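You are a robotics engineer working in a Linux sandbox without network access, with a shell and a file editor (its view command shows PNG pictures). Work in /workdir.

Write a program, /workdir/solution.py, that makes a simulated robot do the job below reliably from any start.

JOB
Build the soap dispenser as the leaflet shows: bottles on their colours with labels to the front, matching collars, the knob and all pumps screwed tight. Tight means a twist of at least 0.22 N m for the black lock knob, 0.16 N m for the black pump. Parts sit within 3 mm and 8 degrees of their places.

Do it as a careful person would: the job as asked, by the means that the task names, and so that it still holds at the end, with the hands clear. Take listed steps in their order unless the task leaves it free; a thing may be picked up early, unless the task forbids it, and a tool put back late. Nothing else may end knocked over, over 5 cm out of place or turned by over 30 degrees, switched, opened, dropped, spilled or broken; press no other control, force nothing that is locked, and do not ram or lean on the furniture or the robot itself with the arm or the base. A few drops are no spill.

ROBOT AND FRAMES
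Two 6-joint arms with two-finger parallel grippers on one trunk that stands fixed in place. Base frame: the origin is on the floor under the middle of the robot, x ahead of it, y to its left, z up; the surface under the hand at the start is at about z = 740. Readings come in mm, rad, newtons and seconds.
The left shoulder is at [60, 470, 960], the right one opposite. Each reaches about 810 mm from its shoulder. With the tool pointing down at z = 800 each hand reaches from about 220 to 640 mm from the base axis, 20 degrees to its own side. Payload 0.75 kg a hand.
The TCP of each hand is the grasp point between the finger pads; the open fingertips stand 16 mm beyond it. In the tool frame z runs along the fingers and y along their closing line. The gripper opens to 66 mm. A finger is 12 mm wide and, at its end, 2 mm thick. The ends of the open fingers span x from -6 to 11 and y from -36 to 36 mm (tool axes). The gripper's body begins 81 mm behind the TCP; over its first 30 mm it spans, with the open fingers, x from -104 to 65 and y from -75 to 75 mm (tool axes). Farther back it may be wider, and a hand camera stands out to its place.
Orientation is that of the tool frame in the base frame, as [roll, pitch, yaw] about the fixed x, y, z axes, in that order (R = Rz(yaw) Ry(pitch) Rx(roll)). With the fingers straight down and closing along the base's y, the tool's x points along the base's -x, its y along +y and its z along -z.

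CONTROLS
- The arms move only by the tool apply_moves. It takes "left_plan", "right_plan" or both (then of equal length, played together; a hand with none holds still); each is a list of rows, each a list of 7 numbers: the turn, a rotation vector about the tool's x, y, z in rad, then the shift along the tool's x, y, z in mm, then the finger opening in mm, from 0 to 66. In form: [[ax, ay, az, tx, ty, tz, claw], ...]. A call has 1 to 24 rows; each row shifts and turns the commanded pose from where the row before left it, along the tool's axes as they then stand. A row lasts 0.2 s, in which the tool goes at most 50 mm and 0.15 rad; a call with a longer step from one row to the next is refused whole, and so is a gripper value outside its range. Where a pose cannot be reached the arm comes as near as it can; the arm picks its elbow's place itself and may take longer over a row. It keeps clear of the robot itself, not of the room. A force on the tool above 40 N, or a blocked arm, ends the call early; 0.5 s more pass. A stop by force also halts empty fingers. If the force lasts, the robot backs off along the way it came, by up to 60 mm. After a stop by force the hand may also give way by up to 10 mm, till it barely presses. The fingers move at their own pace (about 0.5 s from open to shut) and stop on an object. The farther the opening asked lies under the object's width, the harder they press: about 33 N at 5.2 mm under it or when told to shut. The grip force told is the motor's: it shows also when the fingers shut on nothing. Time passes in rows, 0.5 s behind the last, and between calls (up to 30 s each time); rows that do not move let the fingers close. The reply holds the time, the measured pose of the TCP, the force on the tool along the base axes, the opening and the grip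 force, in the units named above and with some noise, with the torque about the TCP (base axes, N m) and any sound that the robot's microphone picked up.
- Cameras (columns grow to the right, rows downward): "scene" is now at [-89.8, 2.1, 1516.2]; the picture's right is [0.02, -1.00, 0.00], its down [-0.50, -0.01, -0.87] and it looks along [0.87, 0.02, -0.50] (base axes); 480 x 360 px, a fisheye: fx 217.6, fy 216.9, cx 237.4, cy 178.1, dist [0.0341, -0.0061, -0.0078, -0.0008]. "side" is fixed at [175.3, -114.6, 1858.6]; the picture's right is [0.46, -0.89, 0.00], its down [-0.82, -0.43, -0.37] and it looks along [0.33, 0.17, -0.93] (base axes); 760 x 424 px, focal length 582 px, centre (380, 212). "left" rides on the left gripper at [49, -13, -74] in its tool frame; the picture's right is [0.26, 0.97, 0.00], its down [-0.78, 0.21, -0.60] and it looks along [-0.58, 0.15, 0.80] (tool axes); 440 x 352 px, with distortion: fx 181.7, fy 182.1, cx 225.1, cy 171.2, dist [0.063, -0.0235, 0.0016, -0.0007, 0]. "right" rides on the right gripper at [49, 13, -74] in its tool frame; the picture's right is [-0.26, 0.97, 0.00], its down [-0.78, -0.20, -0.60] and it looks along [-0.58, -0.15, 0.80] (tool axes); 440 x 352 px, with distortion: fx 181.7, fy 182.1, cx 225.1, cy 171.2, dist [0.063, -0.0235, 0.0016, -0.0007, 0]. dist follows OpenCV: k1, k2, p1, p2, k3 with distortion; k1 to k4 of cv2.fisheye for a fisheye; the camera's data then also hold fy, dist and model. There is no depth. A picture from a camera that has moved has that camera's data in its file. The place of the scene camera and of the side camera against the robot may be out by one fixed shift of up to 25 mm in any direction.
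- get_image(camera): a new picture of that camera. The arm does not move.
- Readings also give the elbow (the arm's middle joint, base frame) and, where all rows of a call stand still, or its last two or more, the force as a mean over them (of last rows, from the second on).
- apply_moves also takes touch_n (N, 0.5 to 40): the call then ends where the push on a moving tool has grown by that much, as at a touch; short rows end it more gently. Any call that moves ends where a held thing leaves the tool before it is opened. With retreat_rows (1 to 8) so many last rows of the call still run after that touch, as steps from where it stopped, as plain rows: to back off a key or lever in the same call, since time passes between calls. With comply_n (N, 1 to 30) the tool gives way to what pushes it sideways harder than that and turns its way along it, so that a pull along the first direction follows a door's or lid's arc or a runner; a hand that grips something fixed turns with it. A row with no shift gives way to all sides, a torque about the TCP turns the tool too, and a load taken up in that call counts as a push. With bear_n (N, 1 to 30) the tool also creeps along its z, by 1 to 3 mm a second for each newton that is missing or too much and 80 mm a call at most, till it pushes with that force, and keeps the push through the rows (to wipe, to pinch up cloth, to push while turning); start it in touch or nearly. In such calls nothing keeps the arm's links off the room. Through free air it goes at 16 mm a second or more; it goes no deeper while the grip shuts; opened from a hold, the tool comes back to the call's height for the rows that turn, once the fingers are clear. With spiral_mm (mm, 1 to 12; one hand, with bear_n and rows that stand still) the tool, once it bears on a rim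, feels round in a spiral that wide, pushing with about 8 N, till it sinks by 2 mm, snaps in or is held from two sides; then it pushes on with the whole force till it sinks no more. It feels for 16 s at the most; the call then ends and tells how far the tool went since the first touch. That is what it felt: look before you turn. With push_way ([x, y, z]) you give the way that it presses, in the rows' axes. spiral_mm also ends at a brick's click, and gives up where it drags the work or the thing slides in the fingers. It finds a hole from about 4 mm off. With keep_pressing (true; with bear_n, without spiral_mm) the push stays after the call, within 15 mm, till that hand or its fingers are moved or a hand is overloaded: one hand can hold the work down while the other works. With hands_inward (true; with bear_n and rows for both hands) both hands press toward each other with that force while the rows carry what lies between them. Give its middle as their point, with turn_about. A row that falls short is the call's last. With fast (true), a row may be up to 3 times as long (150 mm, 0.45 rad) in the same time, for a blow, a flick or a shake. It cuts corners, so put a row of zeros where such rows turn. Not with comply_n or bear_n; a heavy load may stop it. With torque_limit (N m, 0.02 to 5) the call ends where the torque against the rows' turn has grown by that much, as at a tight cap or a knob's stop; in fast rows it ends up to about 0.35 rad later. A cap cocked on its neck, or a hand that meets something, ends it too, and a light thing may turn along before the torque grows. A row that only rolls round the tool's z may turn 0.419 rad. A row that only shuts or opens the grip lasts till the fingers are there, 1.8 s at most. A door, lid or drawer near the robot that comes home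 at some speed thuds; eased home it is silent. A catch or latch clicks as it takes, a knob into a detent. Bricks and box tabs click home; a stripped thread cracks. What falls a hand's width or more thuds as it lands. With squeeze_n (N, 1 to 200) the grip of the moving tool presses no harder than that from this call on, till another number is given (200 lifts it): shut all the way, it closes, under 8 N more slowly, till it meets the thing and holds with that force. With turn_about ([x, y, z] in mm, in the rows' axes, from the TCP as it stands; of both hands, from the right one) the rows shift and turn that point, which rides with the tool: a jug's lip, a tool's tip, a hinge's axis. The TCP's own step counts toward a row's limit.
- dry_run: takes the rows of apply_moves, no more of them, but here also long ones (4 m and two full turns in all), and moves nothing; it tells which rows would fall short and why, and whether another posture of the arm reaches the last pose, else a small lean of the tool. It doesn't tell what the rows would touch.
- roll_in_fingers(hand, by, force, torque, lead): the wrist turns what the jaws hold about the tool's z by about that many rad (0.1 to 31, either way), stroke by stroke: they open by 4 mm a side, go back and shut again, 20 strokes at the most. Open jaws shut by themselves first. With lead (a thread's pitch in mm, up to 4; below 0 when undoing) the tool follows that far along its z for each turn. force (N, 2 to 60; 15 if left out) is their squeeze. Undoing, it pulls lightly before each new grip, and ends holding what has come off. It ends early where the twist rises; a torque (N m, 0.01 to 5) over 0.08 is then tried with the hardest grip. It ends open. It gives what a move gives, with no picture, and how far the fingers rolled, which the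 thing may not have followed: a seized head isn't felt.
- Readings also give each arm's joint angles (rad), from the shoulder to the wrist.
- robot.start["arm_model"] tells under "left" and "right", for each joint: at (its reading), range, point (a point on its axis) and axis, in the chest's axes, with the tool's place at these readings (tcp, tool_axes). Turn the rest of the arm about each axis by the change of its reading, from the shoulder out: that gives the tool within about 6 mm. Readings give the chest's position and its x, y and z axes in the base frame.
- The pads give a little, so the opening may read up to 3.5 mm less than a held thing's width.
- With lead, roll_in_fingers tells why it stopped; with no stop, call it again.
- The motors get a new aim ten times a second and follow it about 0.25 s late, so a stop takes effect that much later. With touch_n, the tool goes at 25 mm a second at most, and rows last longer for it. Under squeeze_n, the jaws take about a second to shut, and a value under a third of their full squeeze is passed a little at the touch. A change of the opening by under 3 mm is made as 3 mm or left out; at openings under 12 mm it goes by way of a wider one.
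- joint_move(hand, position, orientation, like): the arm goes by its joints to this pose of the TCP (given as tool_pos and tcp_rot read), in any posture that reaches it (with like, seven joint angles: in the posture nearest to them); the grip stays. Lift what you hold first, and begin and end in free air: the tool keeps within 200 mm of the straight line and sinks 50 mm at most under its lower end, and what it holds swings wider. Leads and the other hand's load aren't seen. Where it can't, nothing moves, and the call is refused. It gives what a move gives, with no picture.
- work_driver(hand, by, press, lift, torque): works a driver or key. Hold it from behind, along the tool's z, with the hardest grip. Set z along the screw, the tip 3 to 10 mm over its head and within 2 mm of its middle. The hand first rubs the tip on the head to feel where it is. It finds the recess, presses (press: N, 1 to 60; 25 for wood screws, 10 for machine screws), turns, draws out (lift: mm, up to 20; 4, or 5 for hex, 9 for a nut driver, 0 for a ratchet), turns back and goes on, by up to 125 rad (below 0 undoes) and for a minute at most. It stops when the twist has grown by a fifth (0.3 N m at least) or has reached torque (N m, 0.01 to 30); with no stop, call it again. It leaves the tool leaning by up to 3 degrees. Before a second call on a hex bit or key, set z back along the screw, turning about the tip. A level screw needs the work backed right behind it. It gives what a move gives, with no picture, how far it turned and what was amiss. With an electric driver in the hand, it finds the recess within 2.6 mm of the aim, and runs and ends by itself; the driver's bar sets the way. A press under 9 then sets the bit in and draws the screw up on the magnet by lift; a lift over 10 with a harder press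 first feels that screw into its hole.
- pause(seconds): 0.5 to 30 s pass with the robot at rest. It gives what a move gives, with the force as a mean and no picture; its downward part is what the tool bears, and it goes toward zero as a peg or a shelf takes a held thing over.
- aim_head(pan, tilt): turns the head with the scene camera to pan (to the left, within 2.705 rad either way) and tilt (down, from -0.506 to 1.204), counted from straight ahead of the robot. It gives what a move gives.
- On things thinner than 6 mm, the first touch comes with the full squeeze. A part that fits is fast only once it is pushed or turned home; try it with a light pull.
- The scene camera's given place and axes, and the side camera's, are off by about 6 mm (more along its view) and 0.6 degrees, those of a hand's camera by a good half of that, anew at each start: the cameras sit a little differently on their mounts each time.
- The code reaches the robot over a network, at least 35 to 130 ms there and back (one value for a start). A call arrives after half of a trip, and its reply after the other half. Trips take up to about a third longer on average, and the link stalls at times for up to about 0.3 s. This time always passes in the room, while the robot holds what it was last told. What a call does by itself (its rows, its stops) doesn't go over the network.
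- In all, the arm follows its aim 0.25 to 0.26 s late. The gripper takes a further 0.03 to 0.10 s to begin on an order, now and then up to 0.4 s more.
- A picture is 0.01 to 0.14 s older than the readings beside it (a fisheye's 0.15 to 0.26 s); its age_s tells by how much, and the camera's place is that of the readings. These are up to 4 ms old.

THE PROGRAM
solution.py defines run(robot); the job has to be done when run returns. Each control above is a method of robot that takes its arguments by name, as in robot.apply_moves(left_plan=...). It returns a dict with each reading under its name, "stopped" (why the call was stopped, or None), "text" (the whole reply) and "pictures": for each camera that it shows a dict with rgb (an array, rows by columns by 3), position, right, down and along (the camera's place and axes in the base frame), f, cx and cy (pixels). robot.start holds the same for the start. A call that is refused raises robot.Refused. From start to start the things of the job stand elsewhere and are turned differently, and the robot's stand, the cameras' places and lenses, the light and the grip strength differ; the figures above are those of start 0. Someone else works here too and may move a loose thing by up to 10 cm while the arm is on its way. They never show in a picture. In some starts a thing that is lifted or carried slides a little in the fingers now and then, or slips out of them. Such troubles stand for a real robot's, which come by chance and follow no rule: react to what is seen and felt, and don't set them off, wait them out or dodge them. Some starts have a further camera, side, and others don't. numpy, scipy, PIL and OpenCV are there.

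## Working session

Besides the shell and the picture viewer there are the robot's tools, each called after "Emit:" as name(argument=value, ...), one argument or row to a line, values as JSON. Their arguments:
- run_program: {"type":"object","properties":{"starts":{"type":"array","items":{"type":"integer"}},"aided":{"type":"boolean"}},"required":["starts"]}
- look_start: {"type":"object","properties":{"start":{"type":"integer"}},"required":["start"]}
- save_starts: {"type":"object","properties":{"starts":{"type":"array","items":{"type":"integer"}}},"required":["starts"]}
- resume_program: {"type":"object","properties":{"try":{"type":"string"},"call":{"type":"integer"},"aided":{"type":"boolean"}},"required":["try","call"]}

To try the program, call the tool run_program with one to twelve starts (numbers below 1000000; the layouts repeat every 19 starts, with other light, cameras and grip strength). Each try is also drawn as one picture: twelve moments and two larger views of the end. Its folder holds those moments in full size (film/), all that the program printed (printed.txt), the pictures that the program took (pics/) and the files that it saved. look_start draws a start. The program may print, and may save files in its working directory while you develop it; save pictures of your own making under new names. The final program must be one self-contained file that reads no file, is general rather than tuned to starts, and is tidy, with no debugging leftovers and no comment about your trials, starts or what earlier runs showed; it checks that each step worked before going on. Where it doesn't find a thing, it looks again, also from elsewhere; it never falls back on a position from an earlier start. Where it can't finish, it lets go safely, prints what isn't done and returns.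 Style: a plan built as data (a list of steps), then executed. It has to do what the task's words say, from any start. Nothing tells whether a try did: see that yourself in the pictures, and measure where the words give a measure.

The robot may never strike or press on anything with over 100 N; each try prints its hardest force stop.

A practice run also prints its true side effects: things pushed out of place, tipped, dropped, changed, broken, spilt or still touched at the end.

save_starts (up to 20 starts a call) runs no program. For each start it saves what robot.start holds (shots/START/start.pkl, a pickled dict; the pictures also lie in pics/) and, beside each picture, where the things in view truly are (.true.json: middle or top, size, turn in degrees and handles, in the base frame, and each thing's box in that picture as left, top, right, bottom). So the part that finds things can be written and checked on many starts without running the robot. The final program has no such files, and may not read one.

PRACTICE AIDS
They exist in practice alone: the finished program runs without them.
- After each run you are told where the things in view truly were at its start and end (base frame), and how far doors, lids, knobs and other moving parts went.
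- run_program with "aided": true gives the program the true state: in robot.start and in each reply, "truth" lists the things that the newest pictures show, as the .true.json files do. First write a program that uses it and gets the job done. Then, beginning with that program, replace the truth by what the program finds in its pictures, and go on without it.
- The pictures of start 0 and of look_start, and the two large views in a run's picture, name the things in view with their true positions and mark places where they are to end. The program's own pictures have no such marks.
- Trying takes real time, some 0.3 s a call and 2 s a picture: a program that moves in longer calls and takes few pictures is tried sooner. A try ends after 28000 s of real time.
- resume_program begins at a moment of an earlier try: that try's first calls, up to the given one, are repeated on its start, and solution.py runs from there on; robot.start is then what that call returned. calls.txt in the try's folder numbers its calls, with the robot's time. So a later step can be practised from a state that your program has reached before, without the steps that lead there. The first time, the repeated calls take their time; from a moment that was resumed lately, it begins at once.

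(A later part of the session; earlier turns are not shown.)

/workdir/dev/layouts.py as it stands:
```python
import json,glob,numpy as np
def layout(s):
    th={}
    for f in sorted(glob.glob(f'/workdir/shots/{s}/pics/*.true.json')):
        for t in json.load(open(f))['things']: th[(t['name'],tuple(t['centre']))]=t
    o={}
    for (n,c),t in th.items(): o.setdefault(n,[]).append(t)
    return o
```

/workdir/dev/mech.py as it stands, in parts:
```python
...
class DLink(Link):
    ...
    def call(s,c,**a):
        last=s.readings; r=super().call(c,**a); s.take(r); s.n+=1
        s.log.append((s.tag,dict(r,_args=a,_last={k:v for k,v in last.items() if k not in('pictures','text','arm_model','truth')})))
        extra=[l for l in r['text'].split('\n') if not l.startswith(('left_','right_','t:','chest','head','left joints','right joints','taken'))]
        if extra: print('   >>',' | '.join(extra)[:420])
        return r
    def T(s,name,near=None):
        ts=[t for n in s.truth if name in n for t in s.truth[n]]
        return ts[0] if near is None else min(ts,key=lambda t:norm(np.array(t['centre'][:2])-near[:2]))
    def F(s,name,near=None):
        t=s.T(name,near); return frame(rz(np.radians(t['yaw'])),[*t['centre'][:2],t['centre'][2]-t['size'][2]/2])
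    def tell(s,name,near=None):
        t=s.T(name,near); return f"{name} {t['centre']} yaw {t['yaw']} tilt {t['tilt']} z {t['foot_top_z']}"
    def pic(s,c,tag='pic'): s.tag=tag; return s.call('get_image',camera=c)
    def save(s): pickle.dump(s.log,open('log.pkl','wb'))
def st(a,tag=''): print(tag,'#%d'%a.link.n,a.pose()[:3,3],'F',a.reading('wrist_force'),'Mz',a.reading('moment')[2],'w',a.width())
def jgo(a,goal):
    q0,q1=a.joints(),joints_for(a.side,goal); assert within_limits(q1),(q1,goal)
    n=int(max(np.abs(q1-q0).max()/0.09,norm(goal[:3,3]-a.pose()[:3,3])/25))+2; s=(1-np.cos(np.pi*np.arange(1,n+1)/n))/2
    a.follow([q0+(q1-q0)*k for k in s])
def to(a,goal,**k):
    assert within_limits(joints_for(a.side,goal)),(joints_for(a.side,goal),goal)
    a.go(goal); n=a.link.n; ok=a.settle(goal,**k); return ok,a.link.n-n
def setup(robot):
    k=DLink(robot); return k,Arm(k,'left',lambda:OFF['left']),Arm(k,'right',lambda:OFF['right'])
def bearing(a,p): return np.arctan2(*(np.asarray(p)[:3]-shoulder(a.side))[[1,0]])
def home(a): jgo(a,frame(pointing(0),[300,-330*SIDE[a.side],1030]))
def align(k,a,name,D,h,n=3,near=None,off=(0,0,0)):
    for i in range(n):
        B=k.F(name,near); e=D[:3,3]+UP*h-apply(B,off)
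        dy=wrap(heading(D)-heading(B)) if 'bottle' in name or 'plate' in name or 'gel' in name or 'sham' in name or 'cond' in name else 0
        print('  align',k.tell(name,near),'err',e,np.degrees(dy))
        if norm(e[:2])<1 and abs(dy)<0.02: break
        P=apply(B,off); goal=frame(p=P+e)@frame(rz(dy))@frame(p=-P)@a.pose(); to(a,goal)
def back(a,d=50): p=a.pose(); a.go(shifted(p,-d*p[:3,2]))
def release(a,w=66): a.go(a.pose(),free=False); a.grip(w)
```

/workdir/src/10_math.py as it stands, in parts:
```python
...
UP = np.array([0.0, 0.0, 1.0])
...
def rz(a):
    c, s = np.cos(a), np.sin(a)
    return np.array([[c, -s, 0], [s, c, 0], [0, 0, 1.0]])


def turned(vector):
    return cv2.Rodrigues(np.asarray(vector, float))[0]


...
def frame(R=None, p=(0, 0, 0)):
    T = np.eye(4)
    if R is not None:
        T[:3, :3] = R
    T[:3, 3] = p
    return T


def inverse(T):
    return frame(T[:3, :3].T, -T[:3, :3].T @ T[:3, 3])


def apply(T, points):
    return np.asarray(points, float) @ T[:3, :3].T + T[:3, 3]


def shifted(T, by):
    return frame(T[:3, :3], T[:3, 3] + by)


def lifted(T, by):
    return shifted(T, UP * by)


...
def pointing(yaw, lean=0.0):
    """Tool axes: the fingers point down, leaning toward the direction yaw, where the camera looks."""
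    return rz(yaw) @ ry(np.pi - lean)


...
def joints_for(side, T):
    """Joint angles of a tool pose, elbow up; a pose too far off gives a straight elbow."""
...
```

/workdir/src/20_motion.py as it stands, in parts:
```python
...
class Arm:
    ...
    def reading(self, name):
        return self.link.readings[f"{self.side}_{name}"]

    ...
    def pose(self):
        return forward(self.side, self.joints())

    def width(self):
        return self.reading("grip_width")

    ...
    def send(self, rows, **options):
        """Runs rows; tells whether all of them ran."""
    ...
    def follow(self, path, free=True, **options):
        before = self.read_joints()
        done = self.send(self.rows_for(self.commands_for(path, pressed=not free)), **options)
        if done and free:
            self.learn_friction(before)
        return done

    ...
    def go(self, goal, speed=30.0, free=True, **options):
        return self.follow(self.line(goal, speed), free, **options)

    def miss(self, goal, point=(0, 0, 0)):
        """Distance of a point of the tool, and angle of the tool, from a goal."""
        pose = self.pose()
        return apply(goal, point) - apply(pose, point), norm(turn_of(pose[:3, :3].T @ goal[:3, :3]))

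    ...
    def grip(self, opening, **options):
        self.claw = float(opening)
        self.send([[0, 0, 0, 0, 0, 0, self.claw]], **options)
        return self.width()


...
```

View /tmp/m.png

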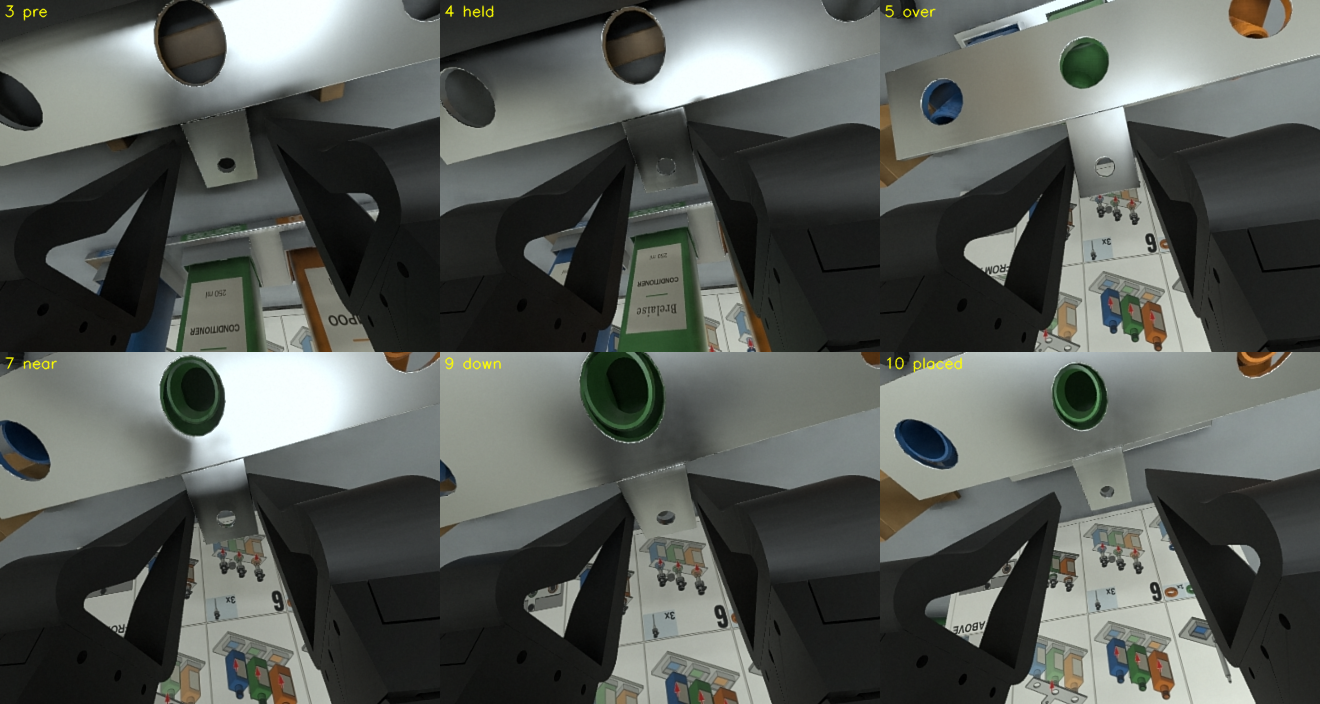

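```bash
cd /workdir; cat > /tmp/a.py <<'E'
import sys; sys.path.insert(0,'dev')
exec(open('src/10_math.py').read())
from layouts import layout
np.set_printoptions(precision=0,suppress=True)
for s in range(19):
    L=layout(s); t=L['dispenser stand'][0]; S=frame(rz(np.radians(t['yaw'])),[*t['centre'][:2],740])
    p=L['lock plate'][0]; P=frame(rz(np.radians(p['yaw'])),[*p['centre'][:2],754])@frame(p=[0,-21.5,0])
    kn=L['black lock knob'][0]['centre']; r=L.get('oak plate rest',[{'centre':0,'yaw':0}])[0]
    print(s,'stand',t['centre'][:2],t['yaw'],'plate',P[:2,3],p['yaw'],'ends',apply(P,[[-100,0,0],[100,0,0]])[:,:2].ravel(),'in stand',apply(inverse(S),P[:3,3])[:2],'knob in stand',apply(inverse(S),kn)[:2],kn[:2],'rest',r['centre'],r['yaw'])
E
python3 /tmp/a.py
```

```text
0 stand [512.0, 19.0] 83.0 plate [337.   1.] -94.0 ends [344. 101. 330. -98.] in stand [-39. 172.] knob in stand [-237.   80.] [404.0, -207.0] rest [337.0, 2.0, 747.0] -94.0
1 stand [455.0, -144.0] 82.0 plate [ 255. -157.] -93.0 ends [ 260.  -57.  249. -257.] in stand [-41. 197.] knob in stand [-239.   82.] [341.0, -369.0] rest [254.0, -157.0, 747.0] -93.0
2 stand [407.0, -165.0] -96.0 plate [ 221. -214.] -86.0 ends [ 214. -115.  228. -314.] in stand [  69. -180.] knob in stand [314. -48.] [326.0, -472.0] rest [220.0, -215.0, 747.0] -86.0
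3 stand [475.0, -101.0] -106.0 plate [268. -52.] -71.0 ends [ 235.   43.  300. -147.] in stand [  10. -213.] knob in stand [250. -40.] [368.0, -330.0] rest [267.0, -52.0, 747.0] -71.0
4 stand [407.0, -18.0] -85.0 plate [191.  -9.] -87.0 ends [ 185.   91.  196. -109.] in stand [ -28. -215.] knob in stand [ 173. -123.] [300.0, -201.0] rest [190.0, -9.0, 747.0] -87.0
5 stand [443.0, -40.0] -99.0 plate [258. -58.] -80.0 ends [ 240.   41.  275. -156.] in stand [  46. -180.] knob in stand [ 256. -107.] [297.0, -276.0] rest [258.0, -58.0, 747.0] -80.0
6 stand [481.0, -41.0] -98.0 plate [261. -97.] -105.0 ends [ 287.   -1.  235. -194.] in stand [  86. -210.] knob in stand [ 252. -165.] [282.0, -268.0] rest [261.0, -97.0, 747.0] -105.0
7 stand [481.0, -57.0] -95.0 plate [304.   2.] -100.0 ends [321. 100. 286. -97.] in stand [ -43. -182.] knob in stand [ 193. -147.] [318.0, -236.0] rest [304.0, 1.0, 747.0] -100.0
8 stand [389.0, -99.0] -87.0 plate [225. -93.] -92.0 ends [ 228.    7.  221. -193.] in stand [ -14. -164.] knob in stand [197. -57.] [342.0, -299.0] rest [225.0, -93.0, 747.0] -92.0
9 stand [409.0, -41.0] 102.0 plate [207. -93.] -95.0 ends [ 215.    6.  198. -193.] in stand [ -9. 209.] knob in stand [-178.  128.] [321.0, -242.0] rest [207.0, -93.0, 747.0] -95.0
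10 stand [435.0, -26.0] -87.0 plate [259. -60.] -85.0 ends [ 250.   40.  267. -159.] in stand [  25. -178.] knob in stand [ 199. -164.] [282.0, -233.0] rest [259.0, -60.0, 747.0] -85.0
11 stand [479.0, -132.0] -84.0 plate [ 258. -177.] -77.0 ends [ 236.  -79.  281. -274.] in stand [  21. -224.] knob in stand [ 191. -188.] [312.0, -342.0] rest [258.0, -176.0, 747.0] -77.0
12 stand [490.0, -27.0] -91.0 plate [303.  51.] -88.0 ends [299. 151. 306. -49.] in stand [ -75. -189.] knob in stand [ 112. -184.] [304.0, -136.0] rest [303.0, 51.0, 747.0] -88.0
13 stand [501.0, -40.0] -102.0 plate [292. -21.] -87.0 ends [ 286.   79.  297. -121.] in stand [  25. -209.] knob in stand [285. -95.] [349.0, -299.0] rest [292.0, -22.0, 747.0] -87.0
14 stand [512.0, -39.0] -86.0 plate [287.  -9.] -95.0 ends [ 295.   90.  278. -109.] in stand [ -46. -223.] knob in stand [ 195. -161.] [365.0, -245.0] rest [287.0, -9.0, 747.0] -95.0
15 stand [473.0, -81.0] 88.0 plate [ 240. -119.] -81.0 ends [ 224.  -21.  255. -218.] in stand [-46. 232.] knob in stand [-147.   93.] [375.0, -225.0] rest [240.0, -119.0, 747.0] -81.0
16 stand [473.0, -94.0] -104.0 plate [272. -59.] -95.0 ends [ 280.   40.  263. -159.] in stand [  15. -204.] knob in stand [ 186. -139.] [293.0, -241.0] rest [272.0, -60.0, 747.0] -95.0
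17 stand [538.0, -5.0] -96.0 plate [347.  18.] -84.0 ends [336. 117. 357. -82.] in stand [  -3. -193.] knob in stand [ 163. -111.] [411.0, -156.0] rest [346.0, 18.0, 747.0] -84.0
18 stand [519.0, -20.0] 70.0 plate [308.   1.] -90.0 ends [308. 101. 308. -99.] in stand [-52. 205.] knob in stand [-238.   98.] [346.0, -210.0] rest [309.0, 1.0, 747.0] -90.0
```

```bash
cd /workdir; cat > dev/m4.py <<'E'
def run(robot):
    k,L,R=setup(robot)
    try:
        k.call('aim_head',pan=0,tilt=0.9)
        home(L); home(R); k.pic('scene'); k.pic('side'); a=R; off=[0,-21.5,0]
        PF=lambda: k.F('lock plate')@frame(p=off)
        a.grip(50); jgo(a,frame(pointing(0),[260,-200,960]))
        g=PF()@frame(pointing(np.pi/2),[0,46,12]); jgo(a,lifted(g,60)); to(a,lifted(g,20)); to(a,g); a.grip(0)
        a.go(shifted(g,[75,0,-4]),5,free=False); st(a); print(k.tell('lock plate'),k.tell('rest')); release(a,50); back(a,30); print(k.tell('lock plate'),k.tell('rest'))
        for yaw,lean,p,w in((np.pi/2,0,[0,42,4],50),(np.pi/2,0,[0,41,8],50),(np.pi/2,0.3,[0,40,6],50),(np.pi/2,0.55,[0,40,6],50),(np.pi,0,[27,0,12],66),(np.pi,0,[27,0,5],66),(np.pi,0.4,[32,0,7],66)):
            g=PF()@frame(pointing(yaw,lean),p); a.grip(w); jgo(a,lifted(g,40)); to(a,lifted(g,20)); to(a,g); k.pic('right','pre'); a.grip(0); st(a,'grip'); a.go(lifted(g,70),15); st(a,'up'); print(yaw,lean,p,k.tell('lock plate')); k.pic('right','held')
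            a.go(shifted(g,[0,-40,70]),40); a.go(lifted(g,70),40); print('    shaken',k.tell('lock plate'))
            a.go(lifted(g,15),15); to(a,lifted(g,3)); a.go(lifted(g,-2),free=False); release(a,w); a.go(lifted(a.pose(),40)); print('    down',k.tell('lock plate'),k.tell('rest'))
    finally: k.save()
E
cat src/10_math.py src/20_motion.py dev/mech.py dev/m4.py > solution.py
```

```text
(no output)
```

Emit:
run_program(
  starts=[4],
  aided=true,
)

```text
start 4: the program ran to its end; ended at 218 s after 225 calls; force stops 0; side effects: none; picture: runs/014_start4/film.png
truly, at the start (base frame, mm): dispenser stand middle [407.0, -18.0, 804.0], turned -85.0 degrees; orange shampoo bottle middle [326.0, 457.0, 803.0], turned -117.0 degrees; green conditioner bottle middle [448.0, 218.0, 803.0], turned -73.0 degrees; blue shower gel bottle middle [528.0, 333.0, 803.0], turned 129.0 degrees; lock plate middle [212.0, -8.0, 756.0], turned -87.0 degrees; orange collar middle [233.0, 296.0, 744.0], turned -79.0 degrees; green collar middle [377.0, 307.0, 744.0], turned -64.0 degrees; blue collar middle [274.0, 221.0, 744.0], turned -116.0 degrees; black lock knob middle [300.0, -201.0, 749.0], turned -97.0 degrees; black pump middle [411.0, -274.0, 823.0], turned -100.0 degrees; black pump middle [411.0, -348.0, 823.0], turned -84.0 degrees; black pump middle [411.0, -421.0, 823.0], turned -76.0 degrees; oak plate rest middle [190.0, -9.0, 747.0], turned -87.0 degrees; leaflet middle [619.0, -77.0, 873.0], turned -87.0 degrees; oak pump rack middle [420.0, -347.0, 794.0], turned -90.0 degrees
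truly, at the end (base frame, mm): dispenser stand middle [407.0, -18.0, 804.0], turned -85.0 degrees; orange shampoo bottle middle [326.0, 457.0, 803.0], turned -117.0 degrees; green conditioner bottle middle [448.0, 218.0, 803.0], turned -73.0 degrees; blue shower gel bottle middle [528.0, 333.0, 803.0], turned 129.0 degrees; lock plate middle [281.0, 6.0, 756.0], turned -87.0 degrees; orange collar middle [233.0, 296.0, 744.0], turned -79.0 degrees; green collar middle [377.0, 307.0, 744.0], turned -64.0 degrees; blue collar middle [274.0, 221.0, 744.0], turned -116.0 degrees; black lock knob middle [300.0, -201.0, 749.0], turned -97.0 degrees; black pump middle [411.0, -274.0, 823.0], turned -100.0 degrees; black pump middle [411.0, -348.0, 823.0], turned -84.0 degrees; black pump middle [411.0, -421.0, 823.0], turned -76.0 degrees; oak plate rest middle [254.0, -9.0, 747.0], turned -85.0 degrees; leaflet middle [619.0, -77.0, 873.0], turned -87.0 degrees; oak pump rack middle [420.0, -347.0, 794.0], turned -90.0 degrees
 Mz 0.01 w 31.6
1.5707963267948966 0 [0, 41, 8] lock plate [281.0, -1.0, 824.0] yaw -87.0 tilt 0 z [821.0, 827.0]
    shaken lock plate [282.0, 0.0, 828.0] yaw -87.0 tilt 0 z [825.0, 830.0]
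    down lock plate [280.0, 2.0, 756.0] yaw -87.0 tilt 0 z [754.0, 758.0] rest [255.0, -5.0, 747.0] yaw -86.0 tilt 0 z [740.0, 754.0]
grip #89 [298.    1.8 757.5] F [1.4, 2.4, 5.7] Mz -0.09 w 30.0
up #90 [298.6  -0.5 827.3] F [0.8, 1.3, -5.3] Mz 0.08 w 30.0
1.5707963267948966 0.3 [0, 40, 6] lock plate [281.0, -2.0, 826.0] yaw -88.0 tilt 1 z [823.0, 829.0]
    shaken lock plate [280.0, 3.0, 827.0] yaw -87.0 tilt 0 z [825.0, 830.0]
    down lock plate [280.0, 2.0, 756.0] yaw -88.0 tilt 0 z [754.0, 758.0] rest [255.0, -6.0, 747.0] yaw -86.0 tilt 0 z [740.0, 754.0]
grip #120 [299.6   1.8 759.4] F [0.0, 1.6, 4.0] Mz -0.08 w 31.2
up #121 [299.4   0.7 827.1] F [1.7, 1.7, -6.0] Mz 0.1 w 31.2
1.5707963267948966 0.55 [0, 40, 6] lock plate [280.0, 0.0, 824.0] yaw -88.0 tilt 1 z [820.0, 828.0]
    shaken lock plate [278.0, 2.0, 823.0] yaw -88.0 tilt 1 z [820.0, 827.0]
    down lock plate [279.0, 2.0, 756.0] yaw -88.0 tilt 0 z [754.0, 758.0] rest [254.0, -7.0, 747.0] yaw -86.0 tilt 0 z [740.0, 754.0]
grip #144 [258.4 -25.5 765.2] F [-0.7, -1.4, 4.4] Mz 0.0 w 53.4
up #145 [256.4 -27.2 832.8] F [-0.3, 0.8, -5.8] Mz -0.01 w 53.4
3.141592653589793 0 [27, 0, 12] lock plate [278.0, 0.0, 823.0] yaw -88.0 tilt 1 z [819.0, 826.0]
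    shaken lock plate [277.0, -2.0, 822.0] yaw -88.0 tilt 0 z [820.0, 825.0]
    down lock plate [280.0, 2.0, 756.0] yaw -88.0 tilt 0 z [754.0, 758.0] rest [255.0, -6.0, 747.0] yaw -86.0 tilt 0 z [740.0, 754.0]
grip #184 [260.1 -26.5 759.1] F [-2.3, -3.0, 2.4] Mz 0.0 w 51.9
up #185 [259.  -30.1 810.5] F [0.0, 0.8, -5.5] Mz -0.03 w 51.9
3.141592653589793 0 [27, 0, 5] lock plate [280.0, -2.0, 806.0] yaw -88.0 tilt 2 z [800.0, 813.0]
    shaken lock plate [280.0, 3.0, 830.0] yaw -87.0 tilt 0 z [827.0, 832.0]
    down lock plate [281.0, 5.0, 756.0] yaw -87.0 tilt 0 z [754.0, 758.0] rest [254.0, -9.0, 747.0] yaw -85.0 tilt 0 z [740.0, 754.0]
grip #213 [261.5 -28.6 761.1] F [-2.4, -3.8, 1.7] Mz -0.08 w 53.4
up #214 [260.2 -29.8 827.9] F [0.0, 0.2, -6.5] Mz -0.05 w 53.4
3.141592653589793 0.4 [32, 0, 7] lock plate [281.0, 3.0, 823.0] yaw -88.0 tilt 0 z [820.0, 825.0]
    shaken lock plate [281.0, 3.0, 825.0] yaw -88.0 tilt 0 z [822.0, 827.0]
    down lock plate [281.0, 6.0, 756.0] yaw -87.0 tilt 0 z [754.0, 758.0] rest [254.0, -9.0, 747.0] yaw -85.0 tilt 0 z [740.0, 754.0]
```

```bash
cd /workdir; cut -c1-200 runs/$(ls runs | tail -1)/printed.txt
```

```text
 #17 [304.5   1.4 766.1] F [-6.9, -6.9, 6.8] Mz 0.02 w 31.6
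lock plate [280.0, -1.0, 756.0] yaw -87.0 tilt 1 z [753.0, 759.0] rest [256.0, -4.0, 747.0] yaw -86.0 tilt 0 z [740.0, 754.0]
lock plate [280.0, 0.0, 756.0] yaw -87.0 tilt 0 z [754.0, 758.0] rest [256.0, -4.0, 747.0] yaw -86.0 tilt 0 z [740.0, 754.0]
grip #36 [300.    0.8 757.5] F [4.6, 8.0, 0.2] Mz 0.01 w 29.2
up #37 [296.7  -1.3 823.1] F [0.1, 0.3, -5.1] Mz 0.01 w 29.2
1.5707963267948966 0 [0, 42, 4] lock plate [277.0, -3.0, 822.0] yaw -87.0 tilt 1 z [818.0, 826.0]
    shaken lock plate [282.0, -2.0, 826.0] yaw -87.0 tilt 0 z [824.0, 828.0]
    down lock plate [281.0, 1.0, 756.0] yaw -87.0 tilt 0 z [754.0, 758.0] rest [256.0, -4.0, 747.0] yaw -86.0 tilt 0 z [740.0, 754.0]
grip #61 [300.8   2.4 761.4] F [0.0, 0.8, 3.7] Mz 0.0 w 31.6
up #62 [300.9   1.5 829.2] F [0.3, 1.0, -5.2] Mz 0.01 w 31.6
1.5707963267948966 0 [0, 41, 8] lock plate [281.0, -1.0, 824.0] yaw -87.0 tilt 0 z [821.0, 827.0]
    shaken lock plate [282.0, 0.0, 828.0] yaw -87.0 tilt 0 z [825.0, 830.0]
    down lock plate [280.0, 2.0, 756.0] yaw -87.0 tilt 0 z [754.0, 758.0] rest [255.0, -5.0, 747.0] yaw -86.0 tilt 0 z [740.0, 754.0]
grip #89 [298.    1.8 757.5] F [1.4, 2.4, 5.7] Mz -0.09 w 30.0
up #90 [298.6  -0.5 827.3] F [0.8, 1.3, -5.3] Mz 0.08 w 30.0
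1.5707963267948966 0.3 [0, 40, 6] lock plate [281.0, -2.0, 826.0] yaw -88.0 tilt 1 z [823.0, 829.0]
    shaken lock plate [280.0, 3.0, 827.0] yaw -87.0 tilt 0 z [825.0, 830.0]
    down lock plate [280.0, 2.0, 756.0] yaw -88.0 tilt 0 z [754.0, 758.0] rest [255.0, -6.0, 747.0] yaw -86.0 tilt 0 z [740.0, 754.0]
grip #120 [299.6   1.8 759.4] F [0.0, 1.6, 4.0] Mz -0.08 w 31.2
up #121 [299.4   0.7 827.1] F [1.7, 1.7, -6.0] Mz 0.1 w 31.2
1.5707963267948966 0.55 [0, 40, 6] lock plate [280.0, 0.0, 824.0] yaw -88.0 tilt 1 z [820.0, 828.0]
    shaken lock plate [278.0, 2.0, 823.0] yaw -88.0 tilt 1 z [820.0, 827.0]
    down lock plate [279.0, 2.0, 756.0] yaw -88.0 tilt 0 z [754.0, 758.0] rest [254.0, -7.0, 747.0] yaw -86.0 tilt 0 z [740.0, 754.0]
grip #144 [258.4 -25.5 765.2] F [-0.7, -1.4, 4.4] Mz 0.0 w 53.4
up #145 [256.4 -27.2 832.8] F [-0.3, 0.8, -5.8] Mz -0.01 w 53.4
3.141592653589793 0 [27, 0, 12] lock plate [278.0, 0.0, 823.0] yaw -88.0 tilt 1 z [819.0, 826.0]
    shaken lock plate [277.0, -2.0, 822.0] yaw -88.0 tilt 0 z [820.0, 825.0]
    down lock plate [280.0, 2.0, 756.0] yaw -88.0 tilt 0 z [754.0, 758.0] rest [255.0, -6.0, 747.0] yaw -86.0 tilt 0 z [740.0, 754.0]
grip #184 [260.1 -26.5 759.1] F [-2.3, -3.0, 2.4] Mz 0.0 w 51.9
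up #185 [259.  -30.1 810.5] F [0.0, 0.8, -5.5] Mz -0.03 w 51.9
3.141592653589793 0 [27, 0, 5] lock plate [280.0, -2.0, 806.0] yaw -88.0 tilt 2 z [800.0, 813.0]
    shaken lock plate [280.0, 3.0, 830.0] yaw -87.0 tilt 0 z [827.0, 832.0]
    down lock plate [281.0, 5.0, 756.0] yaw -87.0 tilt 0 z [754.0, 758.0] rest [254.0, -9.0, 747.0] yaw -85.0 tilt 0 z [740.0, 754.0]
grip #213 [261.5 -28.6 761.1] F [-2.4, -3.8, 1.7] Mz -0.08 w 53.4
up #214 [260.2 -29.8 827.9] F [0.0, 0.2, -6.5] Mz -0.05 w 53.4
3.141592653589793 0.4 [32, 0, 7] lock plate [281.0, 3.0, 823.0] yaw -88.0 tilt 0 z [820.0, 825.0]
    shaken lock plate [281.0, 3.0, 825.0] yaw -88.0 tilt 0 z [822.0, 827.0]
    down lock plate [281.0, 6.0, 756.0] yaw -87.0 tilt 0 z [754.0, 758.0] rest [254.0, -9.0, 747.0] yaw -85.0 tilt 0 z [740.0, 754.0]
```

```bash
cd /workdir; cat > dev/m3.py <<'E'
def wiggle(a,g,press,amp,n=2):
    path=[]
    for i in range(n*8):
        t=i*np.pi/4; path.append(joints_for(a.side,shifted(g,[amp*np.cos(t),amp*np.sin(t),-press])))
    a.follow(path,free=False)
def run(robot):
    k,L,R=setup(robot)
    try:
        k.pic('scene'); k.pic('side')
        S=k.F('stand'); a=R; off=[0,-21.5,0]
        P=k.F('lock plate')@frame(p=off); D=S@frame(p=[0,-16,110])
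        G=frame(pointing(np.pi/2),[0,44,7]); g=P@G
        a.grip(50); jgo(a,frame(pointing(0),[260,-200,960])); jgo(a,lifted(g,150)); print(to(a,lifted(g,30)),to(a,g)); a.grip(0); st(a,'grip'); a.go(shifted(g,[25,0,25]),8); st(a,'lift'); print(k.tell('lock plate')); k.pic('right','held')
        a.go(shifted(g,[25,0,145])); print(k.tell('lock plate')); jgo(a,lifted(D@G,42)); k.pic('right','over');k.pic('side'); print(k.tell('lock plate'))
        align(k,a,'lock plate',D,34,off=off); k.pic('right','near'); print('calls',k.n)
        g=a.pose()
        for dz in(-12,-18,-24,-30,-38):
            a.go(lifted(g,dz),3,free=False); st(a,'down'); print(k.tell('lock plate'))
            if a.pose()[2,3]-g[2,3]-dz>4 and dz>-35: wiggle(a,lifted(g,dz),0,1.5); st(a,'wiggle'); print(k.tell('lock plate'))
        k.pic('right','down')
        release(a,50); back(a,40); print(k.tell('lock plate'),k.n); k.pic('right','placed')
        for n in('green cond','blue shower','orange sham'): print(k.tell(n))
        # knob
        K=k.F('knob'); g=frame(pointing(0.9,0.45),apply(K,[0,0,17])); jgo(a,lifted(g,170)); a.go(lifted(g,30)); print(to(a,g)); k.pic('right','pre'); a.grip(0); st(a,'grip'); a.go(lifted(g,160)); print(k.tell('knob'))
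        D=S@frame(p=[0,40,128]); jgo(a,frame(pointing(0.9,0.45),apply(D,[0,0,17+20]))); k.pic('right','over')
        align(k,a,'knob',D,5); k.pic('right','near'); print('calls',k.n)
        g=a.pose(); a.go(lifted(g,-12),2,free=False); st(a,'down'); print(k.tell('knob')); k.pic('right','down');print('calls',k.n)
    finally: k.save()
E
cat src/10_math.py src/20_motion.py dev/mech.py dev/m3.py > solution.py
```

```text
(no output)
```

Emit:
resume_program(
  try="011_start4",
  call=170,
  aided=true,
)

```text
start 4: the program crashed; ended at 246 s after 45 calls; force stops 0; side effects: none; picture: runs/015_start4/film.png
truly, at the start (base frame, mm): dispenser stand middle [407.0, -18.0, 804.0], turned -85.0 degrees; orange shampoo bottle middle [326.0, 457.0, 803.0], turned -117.0 degrees; green conditioner bottle middle [448.0, 218.0, 803.0], turned -73.0 degrees; blue shower gel bottle middle [528.0, 333.0, 803.0], turned 129.0 degrees; lock plate middle [212.0, -8.0, 756.0], turned -87.0 degrees; orange collar middle [233.0, 296.0, 744.0], turned -79.0 degrees; green collar middle [377.0, 307.0, 744.0], turned -64.0 degrees; blue collar middle [274.0, 221.0, 744.0], turned -116.0 degrees; black lock knob middle [300.0, -201.0, 749.0], turned -97.0 degrees; black pump middle [411.0, -274.0, 823.0], turned -100.0 degrees; black pump middle [411.0, -348.0, 823.0], turned -84.0 degrees; black pump middle [411.0, -421.0, 823.0], turned -76.0 degrees; oak plate rest middle [190.0, -9.0, 747.0], turned -87.0 degrees; leaflet middle [619.0, -77.0, 873.0], turned -87.0 degrees; oak pump rack middle [420.0, -347.0, 794.0], turned -90.0 degrees
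truly, at the end (base frame, mm): dispenser stand middle [377.0, -28.0, 804.0], turned -85.0 degrees; orange shampoo bottle middle [353.0, 55.0, 813.0], turned -85.0 degrees; green conditioner bottle middle [361.0, -30.0, 813.0], turned -85.0 degrees; blue shower gel bottle middle [368.0, -114.0, 813.0], turned -85.0 degrees; lock plate middle [382.0, -28.0, 852.0], turned -86.0 degrees; orange collar middle [233.0, 296.0, 744.0], turned -79.0 degrees; green collar middle [377.0, 307.0, 744.0], turned -64.0 degrees; blue collar middle [274.0, 221.0, 744.0], turned -116.0 degrees; black lock knob middle [300.0, -201.0, 749.0], turned -97.0 degrees; black pump middle [411.0, -274.0, 823.0], turned -100.0 degrees; black pump middle [411.0, -348.0, 823.0], turned -84.0 degrees; black pump middle [411.0, -421.0, 823.0], turned -76.0 degrees; oak pump rack middle [420.0, -347.0, 794.0], turned -90.0 degrees; oak plate rest middle [190.0, -10.0, 747.0], turned -87.0 degrees; leaflet middle [619.0, -77.0, 873.0], turned -87.0 degrees
Mz -0.06 w 29.6
lock plate [235.0, -10.0, 777.0] yaw -87.0 tilt 1 z [774.0, 781.0]
lock plate [238.0, -7.0, 903.0] yaw -88.0 tilt 0 z [900.0, 905.0]
lock plate [382.0, -30.0, 895.0] yaw -86.0 tilt 0 z [893.0, 897.0]
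  align lock plate [382.0, -30.0, 895.0] yaw -86.0 tilt 0 z [893.0, 897.0] err [ 0.5  2.1 -9. ] 0.9999999999999887
  align lock plate [383.0, -28.0, 886.0] yaw -84.0 tilt 0 z [883.0, 889.0] err [-0.6  0.9  0. ] -0.9999999999999887
  align lock plate [382.0, -28.0, 886.0] yaw -85.0 tilt 1 z [883.0, 890.0] err [0.5 0.5 0. ] 0.0
calls 33
down #34 [403.  -24.2 878.6] F [-4.3, -6.7, -0.3] Mz 0.04 w 29.6
lock plate [381.0, -28.0, 876.0] yaw -86.0 tilt 0 z [874.0, 878.0]
down #35 [404.1 -23.7 873.6] F [2.1, 2.7, 1.4] Mz 0.0 w 29.6
lock plate [382.0, -27.0, 871.0] yaw -86.0 tilt 1 z [867.0, 874.0]
down #36 [403.  -23.4 865.6] F [1.3, 0.9, 0.9] Mz 0.05 w 29.6
lock plate [381.0, -27.0, 863.0] yaw -86.0 tilt 1 z [860.0, 866.0]
down #37 [404.2 -23.3 860.6] F [-2.9, -4.0, 0.5] Mz 0.01 w 29.6
lock plate [382.0, -27.0, 858.0] yaw -86.0 tilt 1 z [854.0, 861.0]
down #38 [404.7 -23.3 856.3] F [0.2, 0.0, 3.0] Mz -0.04 w 29.6
lock plate [382.0, -27.0, 853.0] yaw -86.0 tilt 1 z [850.0, 857.0]
lock plate [382.0, -28.0, 852.0] yaw -86.0 tilt 0 z [850.0, 854.0] 42
green cond [361.0, -30.0, 813.0] yaw -85.0 tilt 0 z [750.0, 877.0]
blue shower [368.0, -114.0, 813.0] yaw -85.0 tilt 0 z [750.0, 877.0]
orange sham [353.0, 55.0, 813.0] yaw -85.0 tilt 0 z [750.0, 877.0]
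Traceback (most recent call last):
  File "solution.py", line 376, in run
    K=k.F('knob'); g=frame(pointing(0.9,0.45),apply(K,[0,0,17])); jgo(a,lifted(g,170)); a.go(lifted(g,30)); print(to(a,g)); k.pic('right','pre'); a.grip(0); st(a,'grip'); a.go(lifted(g,160)); print(k.tell('knob'))
                                                                                                                  ~~^^^^^
  File "solution.py", line 338, in to
    assert within_limits(joints_for(a.side,goal)),(joints_for(a.side,goal),goal)
           ~~~~~~~~~~~~~^^^^^^^^^^^^^^^^^^^^^^^^^
AssertionError: (array([ 0.8,  0.4,  2.4,  2.8,  0.1, -2.8]), array([[  -0.6,   -0.8,    0.3,  300. ],
       [  -0.7,    0.6,    0.3, -201. ],
       [  -0.4,    0. ,   -0.9,  757. ],
       [   0. ,    0. ,    0. ,    1. ]]))
```

```bash
cd /workdir; head -20 runs/$(ls runs | tail -1)/printed.txt | cut -c1-200
```

```text
(True, 2) (False, 8)
grip #18 [234.1  -9.3 757.8] F [1.1, 2.8, -0.1] Mz 0.03 w 29.6
lift #19 [257.4  -8.6 779.1] F [0.1, 0.3, -5.9] Mz -0.06 w 29.6
lock plate [235.0, -10.0, 777.0] yaw -87.0 tilt 1 z [774.0, 781.0]
lock plate [238.0, -7.0, 903.0] yaw -88.0 tilt 0 z [900.0, 905.0]
lock plate [382.0, -30.0, 895.0] yaw -86.0 tilt 0 z [893.0, 897.0]
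  align lock plate [382.0, -30.0, 895.0] yaw -86.0 tilt 0 z [893.0, 897.0] err [ 0.5  2.1 -9. ] 0.9999999999999887
  align lock plate [383.0, -28.0, 886.0] yaw -84.0 tilt 0 z [883.0, 889.0] err [-0.6  0.9  0. ] -0.9999999999999887
  align lock plate [382.0, -28.0, 886.0] yaw -85.0 tilt 1 z [883.0, 890.0] err [0.5 0.5 0. ] 0.0
calls 33
down #34 [403.  -24.2 878.6] F [-4.3, -6.7, -0.3] Mz 0.04 w 29.6
lock plate [381.0, -28.0, 876.0] yaw -86.0 tilt 0 z [874.0, 878.0]
down #35 [404.1 -23.7 873.6] F [2.1, 2.7, 1.4] Mz 0.0 w 29.6
lock plate [382.0, -27.0, 871.0] yaw -86.0 tilt 1 z [867.0, 874.0]
down #36 [403.  -23.4 865.6] F [1.3, 0.9, 0.9] Mz 0.05 w 29.6
lock plate [381.0, -27.0, 863.0] yaw -86.0 tilt 1 z [860.0, 866.0]
down #37 [404.2 -23.3 860.6] F [-2.9, -4.0, 0.5] Mz 0.01 w 29.6
lock plate [382.0, -27.0, 858.0] yaw -86.0 tilt 1 z [854.0, 861.0]
down #38 [404.7 -23.3 856.3] F [0.2, 0.0, 3.0] Mz -0.04 w 29.6
lock plate [382.0, -27.0, 853.0] yaw -86.0 tilt 1 z [850.0, 857.0]
```

```bash
cd /workdir; tail -6 runs/015_start4/calls.txt; cat > dev/m5.py <<'E'
def run(robot):
    k,L,R=setup(robot)
    try:
        k.pic('scene'); k.pic('side')
        S=k.F('stand'); a=R; a.grip(50)
        K=k.F('knob'); g=frame(pointing(0.9,0.25),apply(K,[0,0,18])); jgo(a,lifted(g,170)); a.go(lifted(g,30)); print(to(a,g)); k.pic('right','pre'); a.grip(0); st(a,'grip'); a.go(lifted(g,160)); print(k.tell('knob'))
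        D=S@frame(p=[0,39,128]); jgo(a,frame(pointing(0.9,0.25),apply(D,[0,0,18+20]))); k.pic('right','over')
        align(k,a,'knob',D,5); k.pic('right','near'); print('calls',k.n)
        g=a.pose(); a.go(lifted(g,-12),2,free=False); st(a,'down'); print(k.tell('knob')); k.pic('right','down');print('calls',k.n)
        for i in range(4):
            p=a.command; c=apply(inverse(a.pose()),k.F('knob')[:3,3])
            ax=a.pose()[:3,:3].T@-UP
            a.send([[*(ax*0.1),0,0,0,0]]*3,turn_about=c.tolist()); a.command=p@frame(p=c)@frame(turned(ax*0.3))@frame(p=-c); st(a,'turn'); print(k.tell('knob'))
        release(a,40); print(k.tell('knob')); back(a,30); print(k.tell('knob'));k.pic('right','on'); print('calls',k.n)
    finally: k.save()
E
cat src/10_math.py src/20_motion.py dev/mech.py dev/m5.py > solution.py
```

```text
210 237.0 s apply_moves
211 237.9 s apply_moves
212 239.1 s apply_moves
213 239.1 s get_image
214 243.3 s apply_moves
215 245.6 s apply_moves
```

Emit:
resume_program(
  try="015_start4",
  call=212,
  aided=true,
)

```text
start 4: the program ran to its end; ended at 275 s after 35 calls; force stops 1, the hardest at 40 N; side effects: none; picture: runs/016_start4/film.png
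truly, at the start (base frame, mm): dispenser stand middle [407.0, -18.0, 804.0], turned -85.0 degrees; orange shampoo bottle middle [326.0, 457.0, 803.0], turned -117.0 degrees; green conditioner bottle middle [448.0, 218.0, 803.0], turned -73.0 degrees; blue shower gel bottle middle [528.0, 333.0, 803.0], turned 129.0 degrees; lock plate middle [212.0, -8.0, 756.0], turned -87.0 degrees; orange collar middle [233.0, 296.0, 744.0], turned -79.0 degrees; green collar middle [377.0, 307.0, 744.0], turned -64.0 degrees; blue collar middle [274.0, 221.0, 744.0], turned -116.0 degrees; black lock knob middle [300.0, -201.0, 749.0], turned -97.0 degrees; black pump middle [411.0, -274.0, 823.0], turned -100.0 degrees; black pump middle [411.0, -348.0, 823.0], turned -84.0 degrees; black pump middle [411.0, -421.0, 823.0], turned -76.0 degrees; oak plate rest middle [190.0, -9.0, 747.0], turned -87.0 degrees; leaflet middle [619.0, -77.0, 873.0], turned -87.0 degrees; oak pump rack middle [420.0, -347.0, 794.0], turned -90.0 degrees
truly, at the end (base frame, mm): dispenser stand middle [377.0, -28.0, 804.0], turned -85.0 degrees; orange shampoo bottle middle [353.0, 55.0, 813.0], turned -85.0 degrees; green conditioner bottle middle [361.0, -30.0, 813.0], turned -85.0 degrees; blue shower gel bottle middle [368.0, -114.0, 813.0], turned -85.0 degrees; lock plate middle [382.0, -28.0, 852.0], turned -86.0 degrees; orange collar middle [233.0, 296.0, 744.0], turned -79.0 degrees; green collar middle [377.0, 307.0, 744.0], turned -64.0 degrees; blue collar middle [274.0, 221.0, 744.0], turned -116.0 degrees; black lock knob middle [416.0, -25.0, 871.0], turned -163.0 degrees; black pump middle [411.0, -274.0, 823.0], turned -100.0 degrees; black pump middle [411.0, -348.0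, 823.0], turned -84.0 degrees; black pump middle [411.0, -421.0, 823.0], turned -76.0 degrees; leaflet middle [619.0, -77.0, 873.0], turned -87.0 degrees; oak plate rest middle [190.0, -10.0, 747.0], turned -87.0 degrees; oak pump rack middle [420.0, -347.0, 794.0], turned -90.0 degrees
(True, 4)
   >> stops so far: 1, the hardest at 40 N | stopped in row 1 (right hand): the force on the tool passed its limit at 40 N (the readings are from after the stop); the commanded pose is now the measured one
grip #12 [ 303.1 -203.3  758.5] F [-0.8, -1.5, -0.2] Mz 0.0 w 41.0
   >> stops so far: 1, the hardest at 40 N
knob [302.0, -199.0, 897.0] yaw -92.0 tilt 1 z [888.0, 907.0]
   >> stops so far: 1, the hardest at 40 N
  align knob [414.0, -26.0, 882.0] yaw -95.0 tilt 2 z [872.0, 891.0] err [1.9 1.4 0. ] 0.0
   >> stops so far: 1, the hardest at 40 N
   >> stops so far: 1, the hardest at 40 N
   >> stops so far: 1, the hardest at 40 N
   >> stops so far: 1, the hardest at 40 N
   >> stops so far: 1, the hardest at 40 N
   >> stops so far: 1, the hardest at 40 N
   >> stops so far: 1, the hardest at 40 N
   >> stops so far: 1, the hardest at 40 N
   >> stops so far: 1, the hardest at 40 N
  align knob [416.0, -25.0, 875.0] yaw -95.0 tilt 2 z [865.0, 885.0] err [-0.1  0.4  7. ] 0.0
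calls 25
   >> stops so far: 1, the hardest at 40 N
down #26 [414.1 -24.4 879.7] F [0.7, 0.2, 10.3] Mz 0.0 w 26.9
knob [416.0, -25.0, 871.0] yaw -95.0 tilt 0 z [862.0, 880.0]
calls 27
   >> stops so far: 1, the hardest at 40 N
turn #28 [413.6 -24.1 879.6] F [-7.8, -9.4, 4.1] Mz 0.05 w 26.9
knob [416.0, -25.0, 871.0] yaw -112.0 tilt 0 z [862.0, 880.0]
   >> stops so far: 1, the hardest at 40 N
turn #29 [413.5 -23.6 879.8] F [-9.6, -11.4, 4.7] Mz 0.03 w 26.9
knob [416.0, -25.0, 871.0] yaw -129.0 tilt 0 z [862.0, 880.0]
   >> stops so far: 1, the hardest at 40 N
turn #30 [413.5 -23.1 879.6] F [-9.6, -11.7, 4.0] Mz 0.04 w 26.9
knob [416.0, -25.0, 871.0] yaw -146.0 tilt 0 z [861.0, 880.0]
   >> stops so far: 1, the hardest at 40 N
turn #31 [413.7 -22.5 879.1] F [-10.8, -14.3, 4.3] Mz 0.05 w 26.9
knob [416.0, -25.0, 871.0] yaw -162.0 tilt 0 z [861.0, 880.0]
   >> stops so far: 1, the hardest at 40 N
   >> stops so far: 1, the hardest at 40 N
knob [416.0, -25.0, 871.0] yaw -163.0 tilt 0 z [861.0, 880.0]
   >> stops so far: 1, the hardest at 40 N
knob [416.0, -25.0, 871.0] yaw -163.0 tilt 0 z [861.0, 880.0]
calls 35
```

```bash
cd /workdir; tail -3 runs/016_start4/calls.txt; sed -i "s/'right joints','taken'))\]/'right joints','taken','stops so far'))]/" dev/mech.py
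cat > dev/m6.py <<'E'
def run(robot):
    k,L,R=setup(robot)
    try:
        k.pic('scene'); k.pic('side')
        S=k.F('stand'); a=R; a.claw=42; C=apply(S,[0,39,0]); b=bearing(a,C); lean=0.35; half=0.8
        def pose(psi,z): return frame(pointing(psi,lean),[C[0],C[1],z])
        for i in range(26):
            z=k.F('knob')[2,3]+18
            g=pose(b+half,z)
            if i==0: jgo(a,lifted(g,25)); to(a,g)
            else:
                a.follow([joints_for(a.side,pose(psi,z)) for psi in np.linspace(b-half,b+half,13)[1:]])
            e=a.miss(g)[0]; a.grip(0)
            ok=a.follow([joints_for(a.side,pose(psi,z-1.5)) for psi in np.linspace(b+half,b-half,17)[1:]],free=False,torque_limit=0.3)
            print(i,'miss',e,'w',a.width(),'F',a.reading('wrist_force'),'M',np.array(a.reading('moment'))*100,k.tell('knob'),k.tell('stand')[:50],k.n,k.readings['t'])
            if not ok: break
            a.grip(42)
        a.grip(42); print(k.tell('knob'),k.tell('stand'),k.tell('lock plate')); back(a,30); k.pic('right')
    finally: k.save()
E
cat src/10_math.py src/20_motion.py dev/mech.py dev/m6.py > solution.py
```

```text
245 273.6 s apply_moves
246 274.8 s apply_moves
247 274.8 s get_image
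```

Emit:
resume_program(
  try="016_start4",
  call=246,
  aided=true,
)

```text
start 4: the program ran to its end; ended at 363 s after 43 calls; force stops 1, the hardest at 40 N; side effects: dp plate is still touched; picture: runs/017_start4/film.png
truly, at the start (base frame, mm): dispenser stand middle [407.0, -18.0, 804.0], turned -85.0 degrees; orange shampoo bottle middle [326.0, 457.0, 803.0], turned -117.0 degrees; green conditioner bottle middle [448.0, 218.0, 803.0], turned -73.0 degrees; blue shower gel bottle middle [528.0, 333.0, 803.0], turned 129.0 degrees; lock plate middle [212.0, -8.0, 756.0], turned -87.0 degrees; orange collar middle [233.0, 296.0, 744.0], turned -79.0 degrees; green collar middle [377.0, 307.0, 744.0], turned -64.0 degrees; blue collar middle [274.0, 221.0, 744.0], turned -116.0 degrees; black lock knob middle [300.0, -201.0, 749.0], turned -97.0 degrees; black pump middle [411.0, -274.0, 823.0], turned -100.0 degrees; black pump middle [411.0, -348.0, 823.0], turned -84.0 degrees; black pump middle [411.0, -421.0, 823.0], turned -76.0 degrees; oak plate rest middle [190.0, -9.0, 747.0], turned -87.0 degrees; leaflet middle [619.0, -77.0, 873.0], turned -87.0 degrees; oak pump rack middle [420.0, -347.0, 794.0], turned -90.0 degrees
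truly, at the end (base frame, mm): dispenser stand middle [376.0, -64.0, 804.0], turned -96.0 degrees; orange shampoo bottle middle [356.0, 15.0, 820.0], turned -95.0 degrees; green conditioner bottle middle [359.0, -70.0, 816.0], turned -96.0 degrees; blue shower gel bottle middle [361.0, -155.0, 819.0], turned -96.0 degrees; lock plate middle [380.0, -74.0, 860.0], turned -82.0 degrees; orange collar middle [233.0, 296.0, 744.0], turned -79.0 degrees; green collar middle [377.0, 307.0, 744.0], turned -64.0 degrees; blue collar middle [274.0, 221.0, 744.0], turned -116.0 degrees; black lock knob middle [415.0, -68.0, 868.0], turned -163.0 degrees; black pump middle [411.0, -274.0, 823.0], turned -100.0 degrees; black pump middle [411.0, -348.0, 823.0], turned -84.0 degrees; black pump middle [411.0, -421.0, 823.0], turned -76.0 degrees; leaflet middle [619.0, -77.0, 873.0], turned -87.0 degrees; oak plate rest middle [190.0, -10.0, 747.0], turned -87.0 degrees; oak pump rack middle [420.0, -347.0, 794.0], turned -90.0 degrees
0 miss [0.  0.3 1.3] w 26.5 F [-7.8, -11.7, 0.3] M [49. 16.  5.] knob [416.0, -25.0, 870.0] yaw 106.0 tilt 0 z [861.0, 880.0] stand [377.0, -28.0, 804.0] yaw -85.0 tilt 0 z [74 8 288.4
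1 miss [-1.  -0.5  0.7] w 26.5 F [-4.7, -7.4, 0.1] M [41.  9.  6.] knob [416.0, -25.0, 870.0] yaw 16.0 tilt 0 z [861.0, 879.0] stand [377.0, -28.0, 804.0] yaw -85.0 tilt 0 z [74 12 298.4
2 miss [2.9 1.1 0.5] w 26.5 F [-8.9, -12.3, 4.2] M [41. 13.  1.] knob [416.0, -25.0, 870.0] yaw -71.0 tilt 0 z [860.0, 879.0] stand [377.0, -28.0, 804.0] yaw -85.0 tilt 0 z [74 16 307.0
3 miss [-1.7 -0.   3.4] w 26.5 F [-3.5, -4.2, 1.7] M [54.  2.  6.] knob [416.0, -25.0, 869.0] yaw -162.0 tilt 0 z [860.0, 879.0] stand [377.0, -28.0, 804.0] yaw -85.0 tilt 0 z [74 20 316.4
4 miss [  9.8 -12.9   1.4] w 21.8 F [2.0, -1.6, -0.2] M [38.  0.  2.] knob [412.0, -40.0, 869.0] yaw 158.0 tilt 0 z [860.0, 879.0] stand [373.0, -41.0, 804.0] yaw -88.0 tilt 0 z [74 24 325.6
5 miss [ 7.7 -2.4  1.5] w 20.7 F [-3.4, -4.7, 2.6] M [33. -4. -1.] knob [412.0, -42.0, 869.0] yaw 67.0 tilt 0 z [860.0, 878.0] stand [373.0, -42.0, 804.0] yaw -89.0 tilt 0 z [74 28 334.7
6 miss [ 6.6 -3.1  5.4] w 20.3 F [-8.1, -10.2, 1.2] M [46. -1. 14.] knob [412.0, -47.0, 869.0] yaw -25.0 tilt 0 z [859.0, 878.0] stand [373.0, -46.0, 804.0] yaw -90.0 tilt 0 z [74 32 344.1
   >> stopped in row 1 (right hand): the held thing left the tool; the commanded pose is now the measured one
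7 miss [0.6 1.9 2.9] w 0.0 F [0.8, -1.3, 8.4] M [15. 13. -1.] knob [411.0, -49.0, 868.0] yaw -139.0 tilt 0 z [859.0, 878.0] stand [372.0, -48.0, 804.0] yaw -91.0 tilt 0 z [74 36 353.8
   >> stopped in row 6 (right hand): the torque grew by the amount asked; the commanded pose is now the measured one
8 miss [ 6.7 -3.2 16.7] w 16.8 F [-2.3, -2.7, -2.2] M [ 12. -23.   6.] knob [415.0, -62.0, 868.0] yaw -162.0 tilt 0 z [859.0, 877.0] stand [376.0, -59.0, 804.0] yaw -95.0 tilt 0 z [74 40 361.3
knob [415.0, -62.0, 868.0] yaw -162.0 tilt 0 z [859.0, 877.0] stand [376.0, -59.0, 804.0] yaw -95.0 tilt 0 z [740.0, 868.0] lock plate [380.0, -58.0, 852.0] yaw -95.0 tilt 0 z [850.0, 854.0]
```

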